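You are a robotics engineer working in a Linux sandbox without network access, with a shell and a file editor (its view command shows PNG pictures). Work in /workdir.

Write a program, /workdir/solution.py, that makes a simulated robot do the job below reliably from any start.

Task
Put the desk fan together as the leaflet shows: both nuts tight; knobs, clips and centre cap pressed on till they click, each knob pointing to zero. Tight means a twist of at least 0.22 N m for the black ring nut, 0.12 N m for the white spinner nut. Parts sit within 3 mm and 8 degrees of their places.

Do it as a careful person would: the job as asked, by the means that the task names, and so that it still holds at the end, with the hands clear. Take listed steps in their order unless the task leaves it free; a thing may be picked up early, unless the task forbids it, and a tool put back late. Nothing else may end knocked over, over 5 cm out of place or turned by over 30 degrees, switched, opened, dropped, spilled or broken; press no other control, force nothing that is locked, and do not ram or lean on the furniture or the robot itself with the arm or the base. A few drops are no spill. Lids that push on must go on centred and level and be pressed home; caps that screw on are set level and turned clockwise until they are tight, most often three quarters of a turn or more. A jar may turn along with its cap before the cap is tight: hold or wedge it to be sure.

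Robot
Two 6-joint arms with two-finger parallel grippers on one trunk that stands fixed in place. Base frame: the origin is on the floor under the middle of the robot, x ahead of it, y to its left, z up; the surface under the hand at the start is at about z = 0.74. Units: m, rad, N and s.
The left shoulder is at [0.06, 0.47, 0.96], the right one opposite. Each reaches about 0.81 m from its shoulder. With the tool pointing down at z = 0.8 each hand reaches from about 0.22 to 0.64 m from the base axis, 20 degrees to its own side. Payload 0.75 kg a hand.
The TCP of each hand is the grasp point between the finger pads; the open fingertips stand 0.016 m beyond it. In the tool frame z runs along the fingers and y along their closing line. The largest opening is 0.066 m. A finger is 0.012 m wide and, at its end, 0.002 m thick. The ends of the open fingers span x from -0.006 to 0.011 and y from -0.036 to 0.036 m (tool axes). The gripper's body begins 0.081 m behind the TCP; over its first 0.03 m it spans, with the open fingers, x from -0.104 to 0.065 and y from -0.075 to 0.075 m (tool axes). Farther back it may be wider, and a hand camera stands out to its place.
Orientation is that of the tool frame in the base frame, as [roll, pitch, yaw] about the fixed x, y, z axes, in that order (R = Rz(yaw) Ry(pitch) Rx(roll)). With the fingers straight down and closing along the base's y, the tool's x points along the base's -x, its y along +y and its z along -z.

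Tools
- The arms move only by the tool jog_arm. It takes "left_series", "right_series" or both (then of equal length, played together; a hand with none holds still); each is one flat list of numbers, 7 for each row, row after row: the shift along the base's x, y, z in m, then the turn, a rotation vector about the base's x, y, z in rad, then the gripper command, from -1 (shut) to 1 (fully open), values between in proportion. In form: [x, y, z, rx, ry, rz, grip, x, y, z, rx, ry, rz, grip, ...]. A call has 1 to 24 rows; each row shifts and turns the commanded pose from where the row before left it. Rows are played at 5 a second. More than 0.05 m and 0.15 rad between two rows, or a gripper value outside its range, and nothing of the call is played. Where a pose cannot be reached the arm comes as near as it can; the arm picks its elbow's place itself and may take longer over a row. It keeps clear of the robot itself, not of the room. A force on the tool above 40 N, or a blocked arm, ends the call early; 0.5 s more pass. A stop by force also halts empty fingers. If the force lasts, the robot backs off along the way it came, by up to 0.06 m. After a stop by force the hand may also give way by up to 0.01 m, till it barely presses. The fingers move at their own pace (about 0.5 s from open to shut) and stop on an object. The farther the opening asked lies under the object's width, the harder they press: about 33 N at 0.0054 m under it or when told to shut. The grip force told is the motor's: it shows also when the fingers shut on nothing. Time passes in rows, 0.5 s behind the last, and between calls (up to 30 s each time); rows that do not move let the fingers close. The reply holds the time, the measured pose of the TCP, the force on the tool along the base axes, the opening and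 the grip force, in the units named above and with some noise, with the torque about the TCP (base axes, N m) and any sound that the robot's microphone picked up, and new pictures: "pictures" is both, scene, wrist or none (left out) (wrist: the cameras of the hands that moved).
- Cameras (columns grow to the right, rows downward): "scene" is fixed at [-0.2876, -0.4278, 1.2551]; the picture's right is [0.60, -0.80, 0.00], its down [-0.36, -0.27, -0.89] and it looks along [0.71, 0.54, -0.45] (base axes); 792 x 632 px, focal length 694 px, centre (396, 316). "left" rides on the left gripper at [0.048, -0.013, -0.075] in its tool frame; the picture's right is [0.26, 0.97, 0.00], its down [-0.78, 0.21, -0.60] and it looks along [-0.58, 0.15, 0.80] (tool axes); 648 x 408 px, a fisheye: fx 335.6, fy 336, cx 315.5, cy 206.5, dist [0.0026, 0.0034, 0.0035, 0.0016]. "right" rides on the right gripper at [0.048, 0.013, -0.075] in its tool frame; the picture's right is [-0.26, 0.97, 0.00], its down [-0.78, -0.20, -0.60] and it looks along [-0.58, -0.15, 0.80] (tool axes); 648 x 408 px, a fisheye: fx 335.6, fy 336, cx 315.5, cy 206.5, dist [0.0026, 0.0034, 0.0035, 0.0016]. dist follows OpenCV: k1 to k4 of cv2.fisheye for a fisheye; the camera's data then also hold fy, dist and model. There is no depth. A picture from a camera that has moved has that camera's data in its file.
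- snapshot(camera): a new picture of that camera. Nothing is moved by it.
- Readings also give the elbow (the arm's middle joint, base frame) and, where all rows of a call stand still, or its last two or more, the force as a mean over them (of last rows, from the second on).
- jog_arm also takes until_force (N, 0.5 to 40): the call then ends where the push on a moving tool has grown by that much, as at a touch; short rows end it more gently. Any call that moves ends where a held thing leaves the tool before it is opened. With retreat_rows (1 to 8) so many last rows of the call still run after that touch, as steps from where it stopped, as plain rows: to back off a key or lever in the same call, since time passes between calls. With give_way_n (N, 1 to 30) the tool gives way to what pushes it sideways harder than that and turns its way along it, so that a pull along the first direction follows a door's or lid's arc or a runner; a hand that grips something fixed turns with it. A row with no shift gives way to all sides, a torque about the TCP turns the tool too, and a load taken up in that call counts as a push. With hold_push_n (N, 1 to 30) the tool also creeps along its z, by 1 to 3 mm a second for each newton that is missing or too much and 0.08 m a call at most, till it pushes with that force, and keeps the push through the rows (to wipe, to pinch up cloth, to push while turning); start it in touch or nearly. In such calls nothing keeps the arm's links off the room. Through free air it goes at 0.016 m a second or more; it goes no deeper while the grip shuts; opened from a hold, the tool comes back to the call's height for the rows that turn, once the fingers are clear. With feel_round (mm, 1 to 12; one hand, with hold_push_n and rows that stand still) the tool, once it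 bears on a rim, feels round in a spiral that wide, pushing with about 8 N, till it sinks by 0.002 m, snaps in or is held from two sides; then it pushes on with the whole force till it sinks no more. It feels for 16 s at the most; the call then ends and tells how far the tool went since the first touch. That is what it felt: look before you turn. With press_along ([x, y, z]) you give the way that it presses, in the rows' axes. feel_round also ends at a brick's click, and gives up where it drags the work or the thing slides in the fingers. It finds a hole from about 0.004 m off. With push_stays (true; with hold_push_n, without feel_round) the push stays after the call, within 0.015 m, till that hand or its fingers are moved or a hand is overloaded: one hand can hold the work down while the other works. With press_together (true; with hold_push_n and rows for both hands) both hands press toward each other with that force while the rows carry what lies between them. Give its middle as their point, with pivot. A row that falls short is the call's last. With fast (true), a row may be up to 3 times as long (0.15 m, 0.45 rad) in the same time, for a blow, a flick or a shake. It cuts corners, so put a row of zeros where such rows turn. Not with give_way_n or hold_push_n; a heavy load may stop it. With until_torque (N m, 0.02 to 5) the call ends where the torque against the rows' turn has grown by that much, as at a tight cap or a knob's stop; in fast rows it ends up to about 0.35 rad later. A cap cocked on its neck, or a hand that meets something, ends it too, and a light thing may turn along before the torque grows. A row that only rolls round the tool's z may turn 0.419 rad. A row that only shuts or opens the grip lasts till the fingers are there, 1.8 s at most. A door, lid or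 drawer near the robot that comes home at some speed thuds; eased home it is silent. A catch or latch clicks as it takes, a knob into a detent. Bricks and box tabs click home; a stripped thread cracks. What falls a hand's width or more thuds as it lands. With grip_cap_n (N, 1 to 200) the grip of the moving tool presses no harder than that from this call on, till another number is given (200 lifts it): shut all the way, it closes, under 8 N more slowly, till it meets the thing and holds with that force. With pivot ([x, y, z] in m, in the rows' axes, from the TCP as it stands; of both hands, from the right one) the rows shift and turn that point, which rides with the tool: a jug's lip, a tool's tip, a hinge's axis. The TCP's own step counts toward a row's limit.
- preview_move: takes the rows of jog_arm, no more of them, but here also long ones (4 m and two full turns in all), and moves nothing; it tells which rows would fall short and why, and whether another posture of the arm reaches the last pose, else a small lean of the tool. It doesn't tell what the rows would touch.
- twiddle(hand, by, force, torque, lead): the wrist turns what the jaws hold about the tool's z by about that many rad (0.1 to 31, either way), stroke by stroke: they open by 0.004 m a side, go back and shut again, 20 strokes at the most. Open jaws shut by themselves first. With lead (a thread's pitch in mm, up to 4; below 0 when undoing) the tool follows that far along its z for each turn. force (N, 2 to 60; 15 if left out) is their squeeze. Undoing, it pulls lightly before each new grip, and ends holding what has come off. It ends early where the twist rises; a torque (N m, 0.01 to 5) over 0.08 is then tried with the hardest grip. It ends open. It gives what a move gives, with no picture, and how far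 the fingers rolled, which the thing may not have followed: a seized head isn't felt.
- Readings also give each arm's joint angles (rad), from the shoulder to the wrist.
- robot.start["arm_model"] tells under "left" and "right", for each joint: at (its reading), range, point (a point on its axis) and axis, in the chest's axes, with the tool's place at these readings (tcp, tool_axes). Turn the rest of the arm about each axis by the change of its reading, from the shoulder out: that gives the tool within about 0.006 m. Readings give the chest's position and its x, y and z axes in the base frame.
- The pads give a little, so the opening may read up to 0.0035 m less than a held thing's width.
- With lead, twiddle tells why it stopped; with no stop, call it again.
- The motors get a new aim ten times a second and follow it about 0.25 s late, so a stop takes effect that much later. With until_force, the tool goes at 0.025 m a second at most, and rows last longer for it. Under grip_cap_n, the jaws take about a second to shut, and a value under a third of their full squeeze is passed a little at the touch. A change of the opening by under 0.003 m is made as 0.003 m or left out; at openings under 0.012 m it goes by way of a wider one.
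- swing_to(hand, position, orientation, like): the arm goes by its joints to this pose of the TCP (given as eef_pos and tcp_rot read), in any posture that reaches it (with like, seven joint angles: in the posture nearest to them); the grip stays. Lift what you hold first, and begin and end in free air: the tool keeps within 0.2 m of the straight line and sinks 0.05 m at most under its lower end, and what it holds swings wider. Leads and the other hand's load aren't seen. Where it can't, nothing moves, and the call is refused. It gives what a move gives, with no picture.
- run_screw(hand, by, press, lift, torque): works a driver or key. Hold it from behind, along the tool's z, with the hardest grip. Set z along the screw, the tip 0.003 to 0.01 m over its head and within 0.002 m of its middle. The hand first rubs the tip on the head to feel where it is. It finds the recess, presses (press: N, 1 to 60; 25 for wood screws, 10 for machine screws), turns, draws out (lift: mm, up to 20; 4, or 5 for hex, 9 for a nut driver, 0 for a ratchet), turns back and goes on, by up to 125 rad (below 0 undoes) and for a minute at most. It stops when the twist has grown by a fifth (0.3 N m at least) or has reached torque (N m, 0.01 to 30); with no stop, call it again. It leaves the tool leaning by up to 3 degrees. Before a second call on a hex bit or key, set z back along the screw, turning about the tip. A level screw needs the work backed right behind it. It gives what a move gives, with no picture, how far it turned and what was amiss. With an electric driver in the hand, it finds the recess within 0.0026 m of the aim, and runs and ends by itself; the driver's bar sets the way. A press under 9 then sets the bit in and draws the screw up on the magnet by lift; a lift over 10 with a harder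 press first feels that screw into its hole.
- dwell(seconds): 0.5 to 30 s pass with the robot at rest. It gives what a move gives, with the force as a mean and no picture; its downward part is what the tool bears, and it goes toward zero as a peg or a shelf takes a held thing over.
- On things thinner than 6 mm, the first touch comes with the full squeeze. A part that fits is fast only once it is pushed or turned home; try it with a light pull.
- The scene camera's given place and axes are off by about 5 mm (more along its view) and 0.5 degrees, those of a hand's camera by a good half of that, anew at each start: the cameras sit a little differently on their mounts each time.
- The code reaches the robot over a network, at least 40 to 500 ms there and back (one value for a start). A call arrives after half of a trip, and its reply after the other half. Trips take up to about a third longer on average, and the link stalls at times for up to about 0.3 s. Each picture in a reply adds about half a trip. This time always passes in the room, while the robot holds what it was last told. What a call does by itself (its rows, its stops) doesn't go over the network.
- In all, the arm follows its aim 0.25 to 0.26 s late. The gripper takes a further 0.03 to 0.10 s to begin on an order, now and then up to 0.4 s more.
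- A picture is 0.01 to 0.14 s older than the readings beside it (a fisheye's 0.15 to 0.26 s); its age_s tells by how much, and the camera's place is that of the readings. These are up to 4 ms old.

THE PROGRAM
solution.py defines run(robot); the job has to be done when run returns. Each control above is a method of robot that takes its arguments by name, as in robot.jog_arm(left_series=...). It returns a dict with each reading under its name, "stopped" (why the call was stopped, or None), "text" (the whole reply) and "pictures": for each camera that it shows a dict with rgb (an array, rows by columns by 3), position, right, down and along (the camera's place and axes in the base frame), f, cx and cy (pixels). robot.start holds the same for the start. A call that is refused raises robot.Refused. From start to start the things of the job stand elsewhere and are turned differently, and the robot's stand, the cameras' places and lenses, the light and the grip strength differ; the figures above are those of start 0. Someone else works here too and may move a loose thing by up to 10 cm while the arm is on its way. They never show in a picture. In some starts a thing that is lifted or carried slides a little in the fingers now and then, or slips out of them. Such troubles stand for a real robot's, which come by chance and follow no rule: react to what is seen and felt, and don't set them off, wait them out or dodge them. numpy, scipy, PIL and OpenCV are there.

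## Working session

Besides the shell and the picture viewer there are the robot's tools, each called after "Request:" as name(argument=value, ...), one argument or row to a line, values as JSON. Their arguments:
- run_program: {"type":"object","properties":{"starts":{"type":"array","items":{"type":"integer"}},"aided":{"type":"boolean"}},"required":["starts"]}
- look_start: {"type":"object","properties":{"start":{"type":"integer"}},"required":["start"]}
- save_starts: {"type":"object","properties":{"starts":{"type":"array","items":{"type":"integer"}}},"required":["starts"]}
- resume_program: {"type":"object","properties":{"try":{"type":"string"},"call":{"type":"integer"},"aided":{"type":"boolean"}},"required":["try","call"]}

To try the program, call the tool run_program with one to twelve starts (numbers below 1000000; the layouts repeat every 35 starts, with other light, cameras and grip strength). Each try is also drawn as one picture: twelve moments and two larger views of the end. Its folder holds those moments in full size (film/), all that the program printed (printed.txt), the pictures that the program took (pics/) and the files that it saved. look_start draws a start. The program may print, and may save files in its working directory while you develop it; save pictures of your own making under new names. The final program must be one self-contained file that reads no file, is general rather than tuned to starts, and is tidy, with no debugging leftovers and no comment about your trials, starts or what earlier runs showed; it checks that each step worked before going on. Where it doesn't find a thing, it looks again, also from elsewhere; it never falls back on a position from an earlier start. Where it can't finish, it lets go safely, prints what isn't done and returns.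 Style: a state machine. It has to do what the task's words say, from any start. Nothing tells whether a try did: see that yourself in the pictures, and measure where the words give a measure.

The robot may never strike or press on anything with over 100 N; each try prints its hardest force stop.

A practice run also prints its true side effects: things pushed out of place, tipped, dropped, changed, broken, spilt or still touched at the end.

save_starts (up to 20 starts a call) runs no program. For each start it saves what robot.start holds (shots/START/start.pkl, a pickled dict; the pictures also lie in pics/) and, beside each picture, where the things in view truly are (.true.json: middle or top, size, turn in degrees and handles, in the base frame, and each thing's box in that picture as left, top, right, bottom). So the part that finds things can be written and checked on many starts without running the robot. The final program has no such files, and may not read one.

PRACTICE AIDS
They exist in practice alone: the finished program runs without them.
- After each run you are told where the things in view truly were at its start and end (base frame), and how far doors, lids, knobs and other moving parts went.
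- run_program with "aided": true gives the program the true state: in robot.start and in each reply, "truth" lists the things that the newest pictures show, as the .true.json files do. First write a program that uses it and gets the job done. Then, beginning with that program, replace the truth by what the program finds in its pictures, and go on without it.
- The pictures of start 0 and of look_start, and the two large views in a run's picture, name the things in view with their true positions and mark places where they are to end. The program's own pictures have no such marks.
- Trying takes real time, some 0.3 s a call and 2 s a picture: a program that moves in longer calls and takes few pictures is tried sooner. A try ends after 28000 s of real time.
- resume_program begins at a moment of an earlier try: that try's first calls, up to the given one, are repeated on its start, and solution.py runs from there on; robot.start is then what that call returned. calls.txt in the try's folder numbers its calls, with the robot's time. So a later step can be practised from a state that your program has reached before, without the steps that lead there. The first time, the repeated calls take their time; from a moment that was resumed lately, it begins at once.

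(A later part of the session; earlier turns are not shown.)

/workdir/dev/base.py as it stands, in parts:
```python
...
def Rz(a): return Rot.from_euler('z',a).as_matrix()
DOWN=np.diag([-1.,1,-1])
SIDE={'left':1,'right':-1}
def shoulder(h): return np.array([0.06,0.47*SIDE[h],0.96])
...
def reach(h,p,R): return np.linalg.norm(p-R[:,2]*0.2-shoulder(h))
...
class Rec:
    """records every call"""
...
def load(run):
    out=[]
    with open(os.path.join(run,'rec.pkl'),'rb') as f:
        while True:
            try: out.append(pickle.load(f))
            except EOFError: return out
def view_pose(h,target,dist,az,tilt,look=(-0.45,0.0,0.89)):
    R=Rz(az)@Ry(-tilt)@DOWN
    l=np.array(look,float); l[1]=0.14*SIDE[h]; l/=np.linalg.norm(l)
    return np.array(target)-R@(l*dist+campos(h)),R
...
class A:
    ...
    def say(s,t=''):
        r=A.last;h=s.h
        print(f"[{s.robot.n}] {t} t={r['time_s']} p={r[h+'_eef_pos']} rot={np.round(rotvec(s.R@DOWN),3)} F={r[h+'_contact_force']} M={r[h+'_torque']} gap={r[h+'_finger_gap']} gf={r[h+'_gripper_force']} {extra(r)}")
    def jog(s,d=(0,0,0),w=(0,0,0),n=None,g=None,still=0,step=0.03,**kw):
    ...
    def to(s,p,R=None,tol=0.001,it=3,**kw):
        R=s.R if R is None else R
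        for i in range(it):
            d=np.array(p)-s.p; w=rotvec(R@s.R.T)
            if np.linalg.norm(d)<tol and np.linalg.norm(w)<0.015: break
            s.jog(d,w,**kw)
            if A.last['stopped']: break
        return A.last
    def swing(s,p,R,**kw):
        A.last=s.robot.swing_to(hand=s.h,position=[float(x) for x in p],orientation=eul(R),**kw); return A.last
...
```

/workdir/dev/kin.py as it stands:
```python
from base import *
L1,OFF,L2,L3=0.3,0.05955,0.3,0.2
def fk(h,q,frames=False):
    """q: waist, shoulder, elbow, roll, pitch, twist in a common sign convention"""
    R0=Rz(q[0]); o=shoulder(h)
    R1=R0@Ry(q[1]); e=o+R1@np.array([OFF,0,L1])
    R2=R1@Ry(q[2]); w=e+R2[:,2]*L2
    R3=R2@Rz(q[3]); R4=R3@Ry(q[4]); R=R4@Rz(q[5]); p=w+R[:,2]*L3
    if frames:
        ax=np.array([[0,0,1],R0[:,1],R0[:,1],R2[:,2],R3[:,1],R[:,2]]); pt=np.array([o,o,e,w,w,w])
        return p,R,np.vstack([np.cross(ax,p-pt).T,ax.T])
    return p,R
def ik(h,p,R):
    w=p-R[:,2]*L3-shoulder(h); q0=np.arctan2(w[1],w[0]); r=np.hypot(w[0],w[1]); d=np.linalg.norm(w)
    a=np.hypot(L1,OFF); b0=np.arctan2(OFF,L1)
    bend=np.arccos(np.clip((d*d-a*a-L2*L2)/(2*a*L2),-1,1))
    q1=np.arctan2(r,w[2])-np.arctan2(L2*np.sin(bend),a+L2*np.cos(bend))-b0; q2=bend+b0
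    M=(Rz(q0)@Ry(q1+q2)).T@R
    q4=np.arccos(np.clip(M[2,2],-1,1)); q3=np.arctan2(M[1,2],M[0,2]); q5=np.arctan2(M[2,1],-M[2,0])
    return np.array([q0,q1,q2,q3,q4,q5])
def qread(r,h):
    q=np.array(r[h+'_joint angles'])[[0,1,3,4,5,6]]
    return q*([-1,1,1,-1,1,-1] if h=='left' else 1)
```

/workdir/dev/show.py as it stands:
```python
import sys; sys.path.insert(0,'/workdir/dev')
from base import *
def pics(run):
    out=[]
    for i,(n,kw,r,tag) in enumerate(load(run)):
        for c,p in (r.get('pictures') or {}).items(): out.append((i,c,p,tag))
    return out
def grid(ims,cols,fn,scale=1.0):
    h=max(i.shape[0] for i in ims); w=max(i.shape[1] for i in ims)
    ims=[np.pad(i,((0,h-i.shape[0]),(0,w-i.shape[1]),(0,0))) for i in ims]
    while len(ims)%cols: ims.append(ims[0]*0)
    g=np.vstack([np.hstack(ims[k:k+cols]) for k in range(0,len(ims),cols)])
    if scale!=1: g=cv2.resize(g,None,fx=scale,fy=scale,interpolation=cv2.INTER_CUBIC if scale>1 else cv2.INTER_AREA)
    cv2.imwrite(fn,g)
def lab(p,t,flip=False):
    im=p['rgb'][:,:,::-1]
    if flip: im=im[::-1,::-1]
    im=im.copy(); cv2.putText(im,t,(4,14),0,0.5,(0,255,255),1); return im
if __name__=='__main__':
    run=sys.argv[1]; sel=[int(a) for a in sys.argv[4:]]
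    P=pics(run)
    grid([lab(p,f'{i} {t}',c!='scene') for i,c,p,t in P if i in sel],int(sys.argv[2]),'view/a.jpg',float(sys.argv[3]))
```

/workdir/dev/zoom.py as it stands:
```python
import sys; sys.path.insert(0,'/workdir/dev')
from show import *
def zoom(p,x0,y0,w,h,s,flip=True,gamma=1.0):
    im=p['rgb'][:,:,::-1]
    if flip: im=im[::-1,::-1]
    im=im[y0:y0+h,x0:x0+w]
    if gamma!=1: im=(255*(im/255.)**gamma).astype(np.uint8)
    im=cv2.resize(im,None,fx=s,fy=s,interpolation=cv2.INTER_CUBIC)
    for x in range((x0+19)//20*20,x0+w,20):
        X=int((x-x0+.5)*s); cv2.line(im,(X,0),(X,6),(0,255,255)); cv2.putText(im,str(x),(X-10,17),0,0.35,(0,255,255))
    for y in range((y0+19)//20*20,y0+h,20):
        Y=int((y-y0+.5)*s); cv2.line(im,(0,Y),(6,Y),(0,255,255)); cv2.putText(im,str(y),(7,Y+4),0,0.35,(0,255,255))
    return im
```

View /workdir/view/a.jpg

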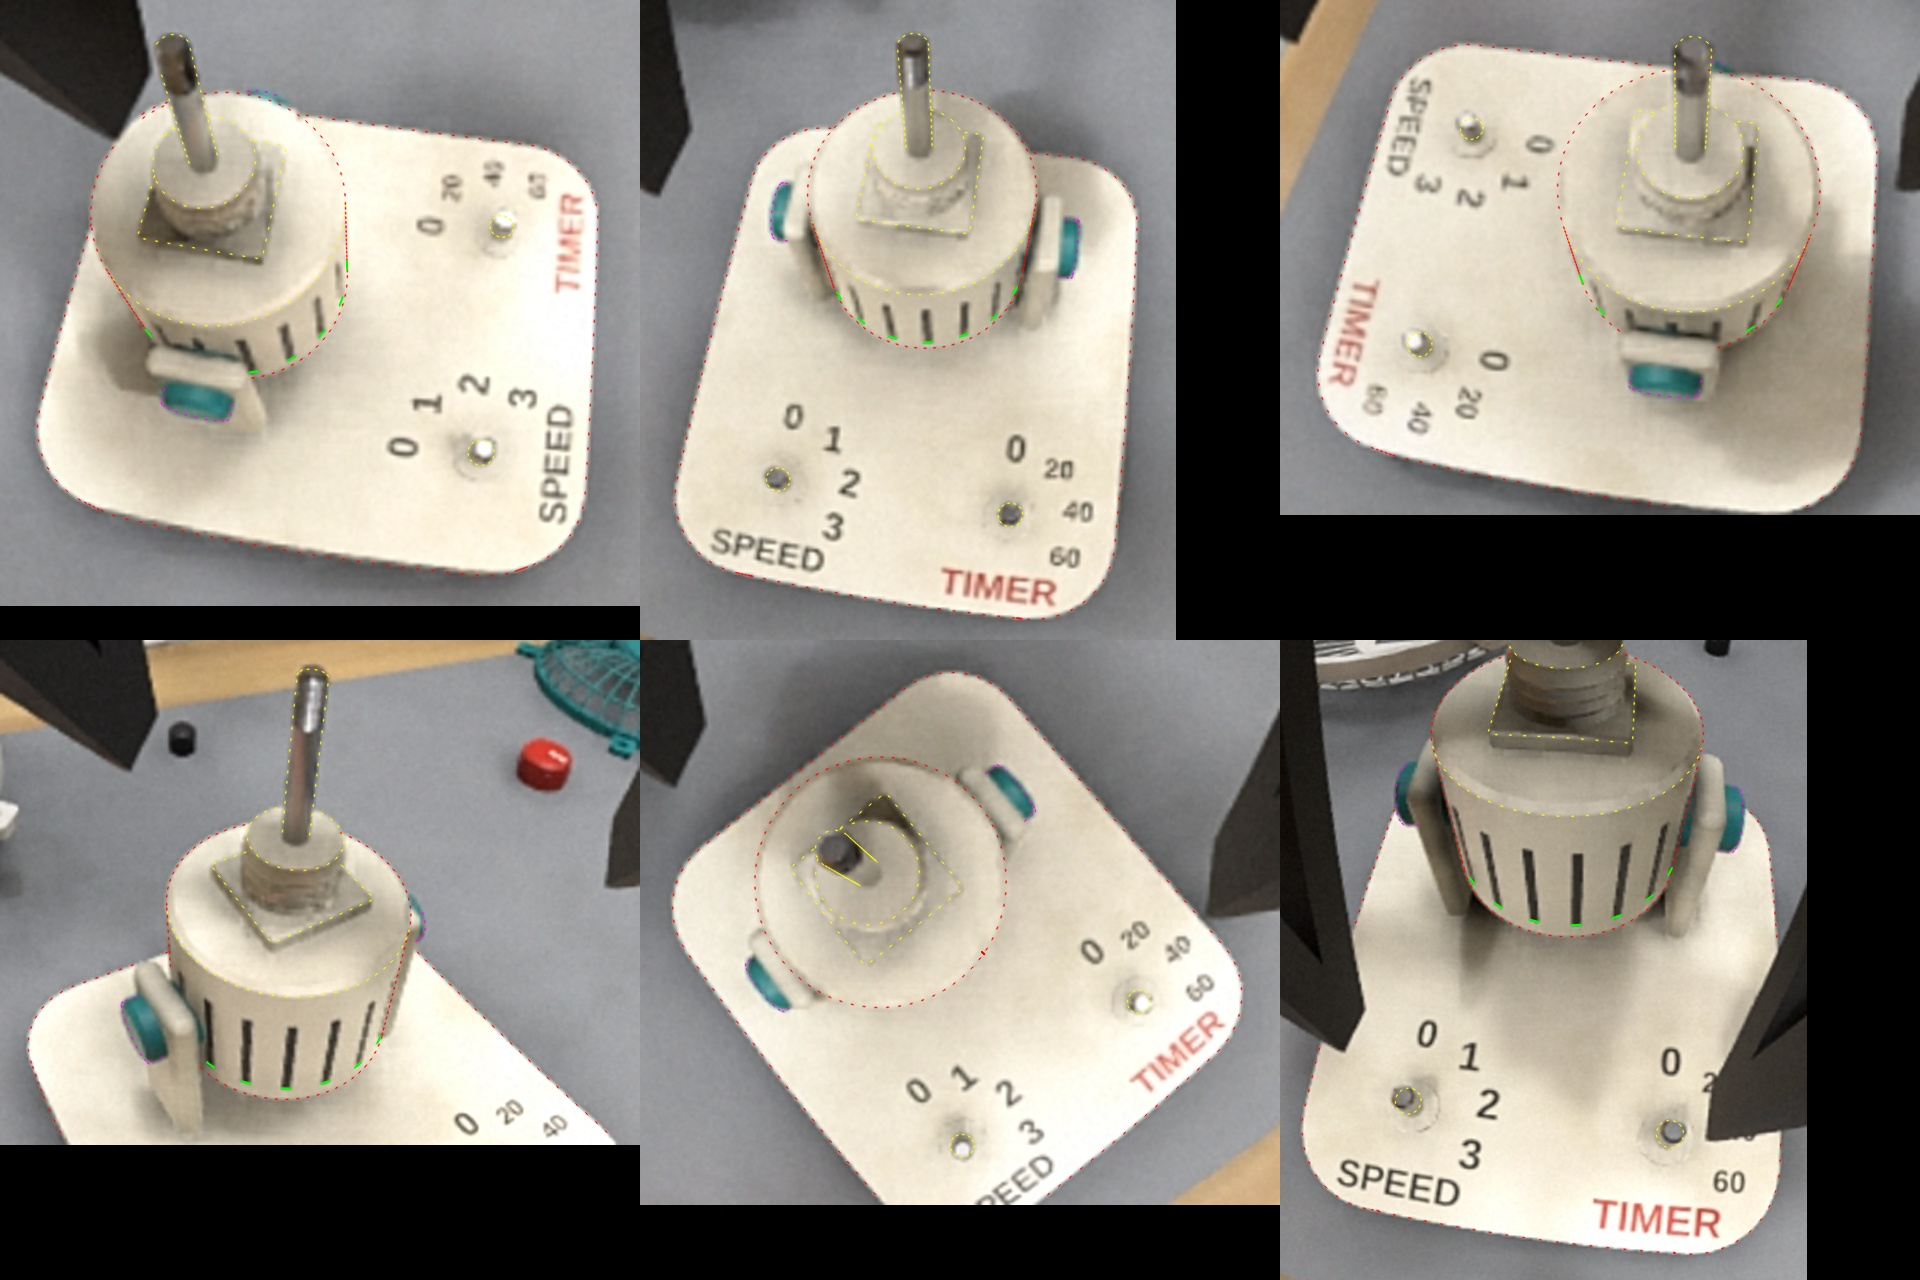

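```bash
cd /workdir; cat > solution.py <<'E'
import sys; sys.path.insert(0,'/workdir/dev')
from base import *
from kin import *
def run(robot):
    robot=Rec(robot)
    arms={h:A(robot,h) for h in SIDE}
    T={t['name']:t for t in robot.start['truth']}
    st=T['desk fan stand']; m=np.array(st['centre'])+Rz(np.radians(st['yaw']))@[0,0.022,0]
    park={h:np.array([0.28,0.42*SIDE[h],1.02]) for h in SIDE}
    for h,a in arms.items(): a.to(park[h],DOWN,it=1)
    def ok(h,p,R):
        q=ik(h,p,R)
        if reach(h,p,R)>0.595 or abs(q[5])>2.9 or q[4]>2.1 or abs(q[3])>2.5 or q[4]<0.25: return False
        pts=p+np.array([[0,.04,.016],[0,-.04,.016],[0,0,.016],[0,.075,-.08],[0,-.075,-.08],[.065,0,-.075],[-.104,0,-.09],[0,.06,-.03],[0,-.06,-.03]])@R.T
        if pts[:,2].min()<0.80: return False
        return not ((np.hypot(*(pts[:,:2]-m[:2]).T)<0.075)&(pts[:,2]<0.925)).any() and pts[:,0].max()<0.66
    def shot(h,p,R,tag):
        if not ok(h,p,R): return False
        a=arms[h]; robot.tag=tag
        low=p[2]<0.96 or a.p[2]<0.96
        try:
            if a.p[2]<0.96: a.jog((0,0,0.97-a.p[2]),step=0.045)
            a.swing([p[0],p[1],max(p[2],0.96)],R)
        except robot.Refused: 
            return False
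        r=a.jog(p-a.p+[0,0,0.005],still=2,pictures='wrist'); 
        if r['stopped']: a.say(tag)
        return True
    rng=np.random.default_rng(1)
    for h,a in arms.items():
        robot.tag='fingers'
        a.to([0.40,0.2*SIDE[h],0.93],DOWN,it=1)
        for g in (1,0.5,0,-0.3,-0.6,-1): a.jog(g=g,n=1,still=3,pictures='wrist')
        a.jog(g=1,n=2)
        n=0
        for k in range(300):
            az=np.arctan2(m[1]-shoulder(h)[1],m[0]-0.06)
            p,R=view_pose(h,[m[0],m[1],0.81],rng.uniform(0.17,0.3),az+rng.uniform(-1.8,1.8)*(k%2),rng.uniform(-0.2,0.9)*(k%3>0),(-0.3,0,0.95))
            n+=shot(h,p,R,'desk fan stand')
            if n>=9: break
        for name,t in T.items():
            c=np.array(t['centre'])
            if name in('desk fan stand','grey work board','leaflet','purple plug') or c[1]*SIDE[h]<0: continue
            n=0;big=t['size'][0]>0.1
            for k in range(40):
                az=np.arctan2(c[1]-shoulder(h)[1],c[0]-0.06)+rng.uniform(-1.5,1.5)
                p,R=view_pose(h,c,rng.uniform(0.17,0.22) if big else rng.uniform(0.14,0.17),az,rng.uniform(0.4,0.8) if n%2 else 0,(-0.3,0,0.95))
                n+=shot(h,p,R,name)
                if n>=(4 if big else 2): break
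        a.jog((0,0,max(0.01,1.0-a.p[2]))); a.swing(park[h],DOWN)
E
```

```text
(no output)
```

Request:
run_program(
  starts=[7,14,28,24],
  aided=true,
)

```text
start 7: the program ran to its end; ended at 240 s after 143 calls; force stops 0; side effects: none; picture: runs/007_start7/film.png
truly, at the start (base frame, m): desk fan stand middle [0.389, -0.029, 0.82], turned -77.0 degrees; small white guard middle [0.56, 0.174, 0.772], turned -78.0 degrees; hub spacer middle [0.505, -0.031, 0.752], turned 63.0 degrees; small orange propeller middle [0.356, 0.171, 0.758], turned -90.0 degrees; small teal guard middle [0.479, -0.233, 0.77], turned 3.0 degrees; black speed knob middle [0.308, 0.354, 0.753], turned 61.0 degrees; red timer knob middle [0.384, 0.083, 0.756], turned 82.0 degrees; black ring nut middle [0.553, 0.338, 0.753], turned 46.0 degrees; white spinner nut middle [0.432, 0.344, 0.755], turned 139.0 degrees; rim clip middle [0.55, -0.335, 0.754], turned -104.0 degrees; rim clip middle [0.349, -0.237, 0.754], turned 76.0 degrees; rim clip middle [0.395, -0.443, 0.746], turned 27.0 degrees; rim clip middle [0.272, -0.313, 0.754], turned 94.0 degrees; centre cap middle [0.321, -0.298, 0.755], turned -138.0 degrees; grey work board middle [0.447, -0.043, 0.744], turned -90.0 degrees
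truly, at the end (base frame, m): desk fan stand middle [0.389, -0.029, 0.82], turned -77.0 degrees; small white guard middle [0.56, 0.174, 0.772], turned -78.0 degrees; small orange propeller middle [0.356, 0.171, 0.758], turned -90.0 degrees; small teal guard middle [0.479, -0.233, 0.77], turned 3.0 degrees; black speed knob middle [0.308, 0.354, 0.753], turned 61.0 degrees; red timer knob middle [0.384, 0.083, 0.756], turned 82.0 degrees; black ring nut middle [0.553, 0.338, 0.753], turned 46.0 degrees; white spinner nut middle [0.432, 0.344, 0.755], turned 139.0 degrees; rim clip middle [0.55, -0.335, 0.754], turned -104.0 degrees; rim clip middle [0.349, -0.237, 0.754], turned 76.0 degrees; rim clip middle [0.395, -0.443, 0.746], turned 27.0 degrees; rim clip middle [0.272, -0.313, 0.754], turned 94.0 degrees; centre cap middle [0.321, -0.298, 0.755], turned -138.0 degrees; purple plug middle [0.543, 0.441, 0.746], turned 90.0 degrees; red plug middle [0.543, 0.483, 0.746], turned 90.0 degrees; white plug middle [0.543, 0.525, 0.746], turned 90.0 degrees

start 14: the program ran to its end; ended at 237 s after 127 calls; force stops 0; side effects: none; picture: runs/007_start14/film.png
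truly, at the start (base frame, m): desk fan stand middle [0.368, -0.05, 0.82], turned -99.0 degrees; small white guard middle [0.543, 0.172, 0.772], turned -90.0 degrees; hub spacer middle [0.442, 0.335, 0.752], turned 35.0 degrees; small orange propeller middle [0.336, 0.131, 0.758], turned 113.0 degrees; small teal guard middle [0.542, -0.238, 0.77], turned -90.0 degrees; black speed knob middle [0.634, 0.032, 0.756], turned -92.0 degrees; red timer knob middle [0.429, -0.242, 0.756], turned 57.0 degrees; black ring nut middle [0.628, 0.35, 0.753], turned -92.0 degrees; white spinner nut middle [0.408, 0.29, 0.755], turned 11.0 degrees; rim clip middle [0.505, 0.055, 0.754], turned 98.0 degrees; rim clip middle [0.446, -0.402, 0.754], turned -76.0 degrees; rim clip middle [0.407, -0.191, 0.754], turned -16.0 degrees; rim clip middle [0.597, -0.114, 0.754], turned 99.0 degrees; centre cap middle [0.331, -0.246, 0.755], turned 85.0 degrees; grey work board middle [0.463, -0.032, 0.744], turned -90.0 degrees
truly, at the end (base frame, m): desk fan stand middle [0.368, -0.05, 0.82], turned -99.0 degrees; small white guard middle [0.543, 0.172, 0.772], turned -90.0 degrees; hub spacer middle [0.442, 0.335, 0.752], turned 35.0 degrees; small orange propeller middle [0.336, 0.131, 0.758], turned 113.0 degrees; small teal guard middle [0.542, -0.238, 0.77], turned -90.0 degrees; black speed knob middle [0.634, 0.032, 0.756], turned -92.0 degrees; red timer knob middle [0.429, -0.242, 0.756], turned 57.0 degrees; black ring nut middle [0.628, 0.35, 0.753], turned -92.0 degrees; white spinner nut middle [0.408, 0.29, 0.755], turned 11.0 degrees; rim clip middle [0.505, 0.055, 0.754], turned 98.0 degrees; rim clip middle [0.446, -0.402, 0.754], turned -76.0 degrees; rim clip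 middle [0.407, -0.191, 0.754], turned -16.0 degrees; rim clip middle [0.597, -0.114, 0.754], turned 99.0 degrees; centre cap middle [0.331, -0.246, 0.755], turned 85.0 degrees; purple plug middle [0.543, 0.441, 0.746], turned 90.0 degrees; red plug middle [0.543, 0.483, 0.746], turned 90.0 degrees

start 28: the program ran to its end; ended at 260 s after 132 calls; force stops 0; side effects: none; picture: runs/007_start28/film.png
truly, at the start (base frame, m): desk fan stand middle [0.416, -0.005, 0.82], turned -3.0 degrees; small white guard middle [0.553, 0.21, 0.772], turned 82.0 degrees; hub spacer middle [0.448, 0.091, 0.752], turned 77.0 degrees; small orange propeller middle [0.331, 0.3, 0.758], turned -14.0 degrees; small teal guard middle [0.525, -0.202, 0.77], turned -92.0 degrees; black speed knob middle [0.311, -0.005, 0.756], turned -147.0 degrees; red timer knob middle [0.529, -0.338, 0.756], turned -153.0 degrees; black ring nut middle [0.626, 0.049, 0.753], turned -122.0 degrees; white spinner nut middle [0.435, 0.302, 0.755], turned 11.0 degrees; rim clip middle [0.566, 0.08, 0.754], turned 145.0 degrees; rim clip middle [0.279, 0.036, 0.754], turned 177.0 degrees; rim clip middle [0.371, -0.382, 0.754], turned 130.0 degrees; rim clip middle [0.539, -0.032, 0.754], turned -98.0 degrees; centre cap middle [0.343, -0.217, 0.755], turned -133.0 degrees; grey work board middle [0.45, 0.005, 0.744], turned -92.0 degrees
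truly, at the end (base frame, m): desk fan stand middle [0.416, -0.005, 0.82], turned -3.0 degrees; small white guard middle [0.553, 0.21, 0.772], turned 82.0 degrees; hub spacer middle [0.448, 0.091, 0.752], turned 77.0 degrees; small orange propeller middle [0.331, 0.3, 0.758], turned -14.0 degrees; small teal guard middle [0.525, -0.202, 0.77], turned -92.0 degrees; black speed knob middle [0.311, -0.005, 0.756], turned -147.0 degrees; red timer knob middle [0.529, -0.338, 0.756], turned -153.0 degrees; black ring nut middle [0.626, 0.049, 0.753], turned -122.0 degrees; white spinner nut middle [0.435, 0.302, 0.755], turned 11.0 degrees; rim clip middle [0.566, 0.08, 0.754], turned 145.0 degrees; rim clip middle [0.279, 0.036, 0.754], turned 177.0 degrees; rim clip middle [0.371, -0.382, 0.754], turned 130.0 degrees; rim clip middle [0.539, -0.032, 0.754], turned -98.0 degrees; centre cap middle [0.343, -0.217, 0.755], turned -133.0 degrees; purple plug middle [0.543, 0.491, 0.746], turned 90.0 degrees; red plug middle [0.543, 0.533, 0.746], turned 90.0 degrees

start 24: the program ran to its end; ended at 259 s after 142 calls; force stops 0; side effects: none; picture: runs/007_start24/film.png
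truly, at the start (base frame, m): desk fan stand middle [0.477, 0.057, 0.82], turned -90.0 degrees; small white guard middle [0.554, 0.227, 0.772], turned 176.0 degrees; hub spacer middle [0.297, 0.185, 0.752], turned -97.0 degrees; small orange propeller middle [0.341, 0.354, 0.758], turned 61.0 degrees; small teal guard middle [0.478, -0.245, 0.77], turned -6.0 degrees; black speed knob middle [0.59, -0.01, 0.756], turned -152.0 degrees; red timer knob middle [0.332, -0.313, 0.756], turned -63.0 degrees; black ring nut middle [0.563, 0.362, 0.753], turned -2.0 degrees; white spinner nut middle [0.472, 0.455, 0.752], turned 17.0 degrees; rim clip middle [0.298, -0.093, 0.754], turned 169.0 degrees; rim clip middle [0.333, 0.179, 0.754], turned -149.0 degrees; rim clip middle [0.342, -0.105, 0.754], turned -62.0 degrees; rim clip middle [0.298, -0.162, 0.754], turned -155.0 degrees; centre cap middle [0.329, -0.252, 0.755], turned 24.0 degrees; grey work board middle [0.444, 0.057, 0.744], turned -90.0 degrees
truly, at the end (base frame, m): desk fan stand middle [0.477, 0.057, 0.82], turned -90.0 degrees; small white guard middle [0.554, 0.227, 0.772], turned 176.0 degrees; small orange propeller middle [0.341, 0.354, 0.758], turned 61.0 degrees; small teal guard middle [0.478, -0.245, 0.77], turned -6.0 degrees; black speed knob middle [0.59, -0.01, 0.756], turned -152.0 degrees; red timer knob middle [0.332, -0.313, 0.756], turned -63.0 degrees; black ring nut middle [0.563, 0.362, 0.753], turned -2.0 degrees; white spinner nut middle [0.472, 0.455, 0.752], turned 17.0 degrees; rim clip middle [0.298, -0.093, 0.754], turned 169.0 degrees; rim clip middle [0.333, 0.179, 0.754], turned -149.0 degrees; rim clip middle [0.342, -0.105, 0.754], turned -62.0 degrees; rim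 clip middle [0.298, -0.162, 0.754], turned -155.0 degrees; centre cap middle [0.329, -0.252, 0.755], turned 24.0 degrees; purple plug middle [0.543, 0.541, 0.746], turned 90.0 degrees; red plug middle [0.543, 0.583, 0.746], turned 90.0 degrees; white plug middle [0.543, 0.625, 0.746], turned 90.0 degrees
```

```bash
cd /workdir; ls -la --time-style=full-iso runs/007_start7 | grep -E "rec|solu"; python3 - <<'E'
import sys; sys.path.insert(0,'/workdir/dev')
from zoom import *
P=[(i,c,p) for i,c,p,t in pics('runs/007_start7') if t=='fingers']
L=load('runs/007_start7')
print([(i,c,L[i][2][c+'_finger_gap']) for i,c,p in P])
grid([zoom(P[k][2],0,0,648,408,1.45,gamma=0.6) for k in (0,3,5,11)],2,'view/a.jpg')
E
```

```text
-rw-r--r--  1 agent agent 46549235 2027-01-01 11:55:16.745717600 +0000 rec.pkl
-rw-r--r--  1 agent agent     2476 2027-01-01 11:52:48.780405107 +0000 solution.py
[(4, 'left', 0.0659), (5, 'left', 0.05), (6, 'left', 0.0329), (7, 'left', 0.023), (8, 'left', 0.013), (9, 'left', 0.0), (86, 'right', 0.0659), (87, 'right', 0.05), (88, 'right', 0.0329), (89, 'right', 0.023), (90, 'right', 0.013), (91, 'right', 0.0)]
```

View /workdir/view/a.jpg

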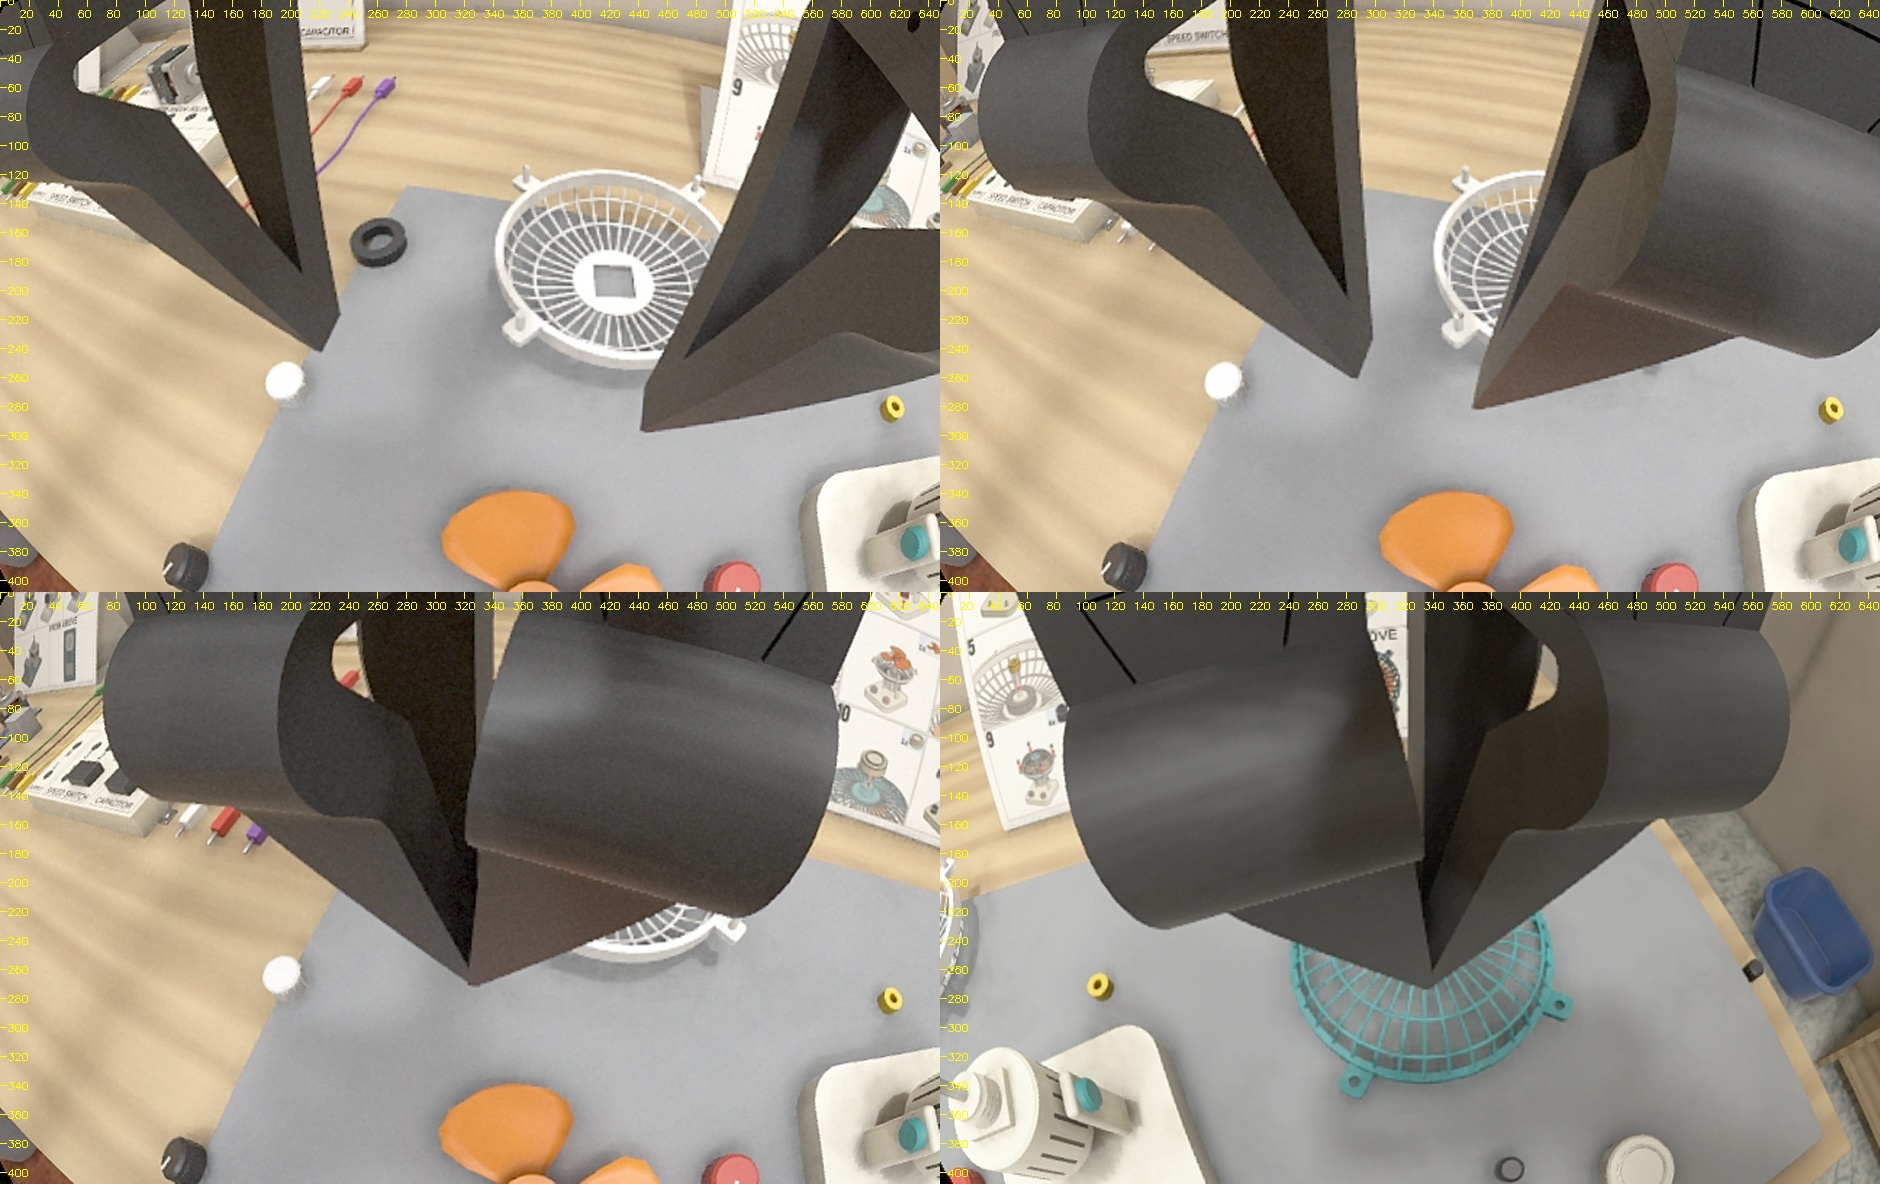

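```bash
cd /workdir && ls -la . src dev runs view | head -120 && wc -l src/*.py dev/*.py
```

```text
.:
total 40
drwxr-xr-x  9 agent agent 4096 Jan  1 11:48 .
drwxr-xr-x 22 root  root  4096 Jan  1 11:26 ..
drwxr-xr-x  3 agent agent 4096 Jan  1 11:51 dev
drwxr-xr-x  2 agent agent 4096 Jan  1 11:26 pics
drwxr-xr-x 12 agent agent 4096 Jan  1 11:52 runs
drwxr-xr-x 37 agent agent 4096 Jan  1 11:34 shots
-rw-r--r--  1 agent agent 2476 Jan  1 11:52 solution.py
drwxr-xr-x  2 agent agent 4096 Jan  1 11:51 src
drwxr-xr-x  3 agent agent 4096 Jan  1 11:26 start0
drwxr-xr-x  2 agent agent 4096 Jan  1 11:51 view

dev:
total 56
drwxr-xr-x 3 agent agent 4096 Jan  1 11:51 .
drwxr-xr-x 9 agent agent 4096 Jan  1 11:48 ..
drwxr-xr-x 2 agent agent 4096 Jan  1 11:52 __pycache__
-rw-r--r-- 1 agent agent 3287 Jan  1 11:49 ba0.py
-rw-r--r-- 1 agent agent 3818 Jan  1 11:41 base.py
-rw-r--r-- 1 agent agent  907 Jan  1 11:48 cam.py
-rw-r--r-- 1 agent agent 1661 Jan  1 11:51 g_stand.py
-rw-r--r-- 1 agent agent 1334 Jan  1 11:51 g_stand2.py
-rw-r--r-- 1 agent agent 3164 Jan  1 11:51 geo.py
-rw-r--r-- 1 agent agent 1123 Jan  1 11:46 kin.py
-rw-r--r-- 1 agent agent  653 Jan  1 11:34 lay.py
-rw-r--r-- 1 agent agent 1236 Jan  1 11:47 plot.py
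-rw-r--r-- 1 agent agent 1039 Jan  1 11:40 show.py
-rw-r--r-- 1 agent agent  656 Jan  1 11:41 zoom.py

runs:
total 48
drwxr-xr-x 12 agent agent 4096 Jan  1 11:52 .
drwxr-xr-x  9 agent agent 4096 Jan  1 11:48 ..
drwxr-xr-x  3 agent agent 4096 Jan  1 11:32 002_start1
drwxr-xr-x  4 agent agent 4096 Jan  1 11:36 004_start13
drwxr-xr-x  4 agent agent 4096 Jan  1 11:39 005_start16
drwxr-xr-x  4 agent agent 4096 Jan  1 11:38 005_start2
drwxr-xr-x  4 agent agent 4096 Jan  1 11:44 006_start15
drwxr-xr-x  4 agent agent 4096 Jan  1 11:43 006_start16
drwxr-xr-x  4 agent agent 4096 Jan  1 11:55 007_start14
drwxr-xr-x  4 agent agent 4096 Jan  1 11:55 007_start24
drwxr-xr-x  4 agent agent 4096 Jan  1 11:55 007_start28
drwxr-xr-x  4 agent agent 4096 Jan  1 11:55 007_start7

src:
total 32
drwxr-xr-x 2 agent agent 4096 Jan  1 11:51 .
drwxr-xr-x 9 agent agent 4096 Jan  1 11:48 ..
-rw-r--r-- 1 agent agent 2155 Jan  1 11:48 a_geometry.py
-rw-r--r-- 1 agent agent 7243 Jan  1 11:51 b_shapes.py
-rw-r--r-- 1 agent agent 8791 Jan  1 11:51 c_view.py

view:
total 5480
drwxr-xr-x 2 agent agent   4096 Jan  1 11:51 .
drwxr-xr-x 9 agent agent   4096 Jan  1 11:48 ..
-rw-r--r-- 1 agent agent 556427 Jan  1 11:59 a.jpg
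-rw-r--r-- 1 agent agent 647393 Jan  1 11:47 a.png
-rw-r--r-- 1 agent agent 442709 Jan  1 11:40 b.jpg
-rw-r--r-- 1 agent agent 857860 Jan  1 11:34 grid0.jpg
-rw-r--r-- 1 agent agent 834616 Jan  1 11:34 grid1.jpg
-rw-r--r-- 1 agent agent 781165 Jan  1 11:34 grid2.jpg
-rw-r--r-- 1 agent agent  31230 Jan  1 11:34 lay.txt
-rw-r--r-- 1 agent agent   2798 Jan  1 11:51 poses.pkl
-rw-r--r-- 1 agent agent 727239 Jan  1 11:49 r13.png
-rw-r--r-- 1 agent agent 702894 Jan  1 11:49 r7.png
   90 src/a_geometry.py
  143 src/b_shapes.py
  162 src/c_view.py
   39 dev/ba0.py
   85 dev/base.py
   16 dev/cam.py
   26 dev/g_stand.py
   25 dev/g_stand2.py
   51 dev/geo.py
   23 dev/kin.py
   18 dev/lay.py
   18 dev/plot.py
   22 dev/show.py
   13 dev/zoom.py
  731 total
```

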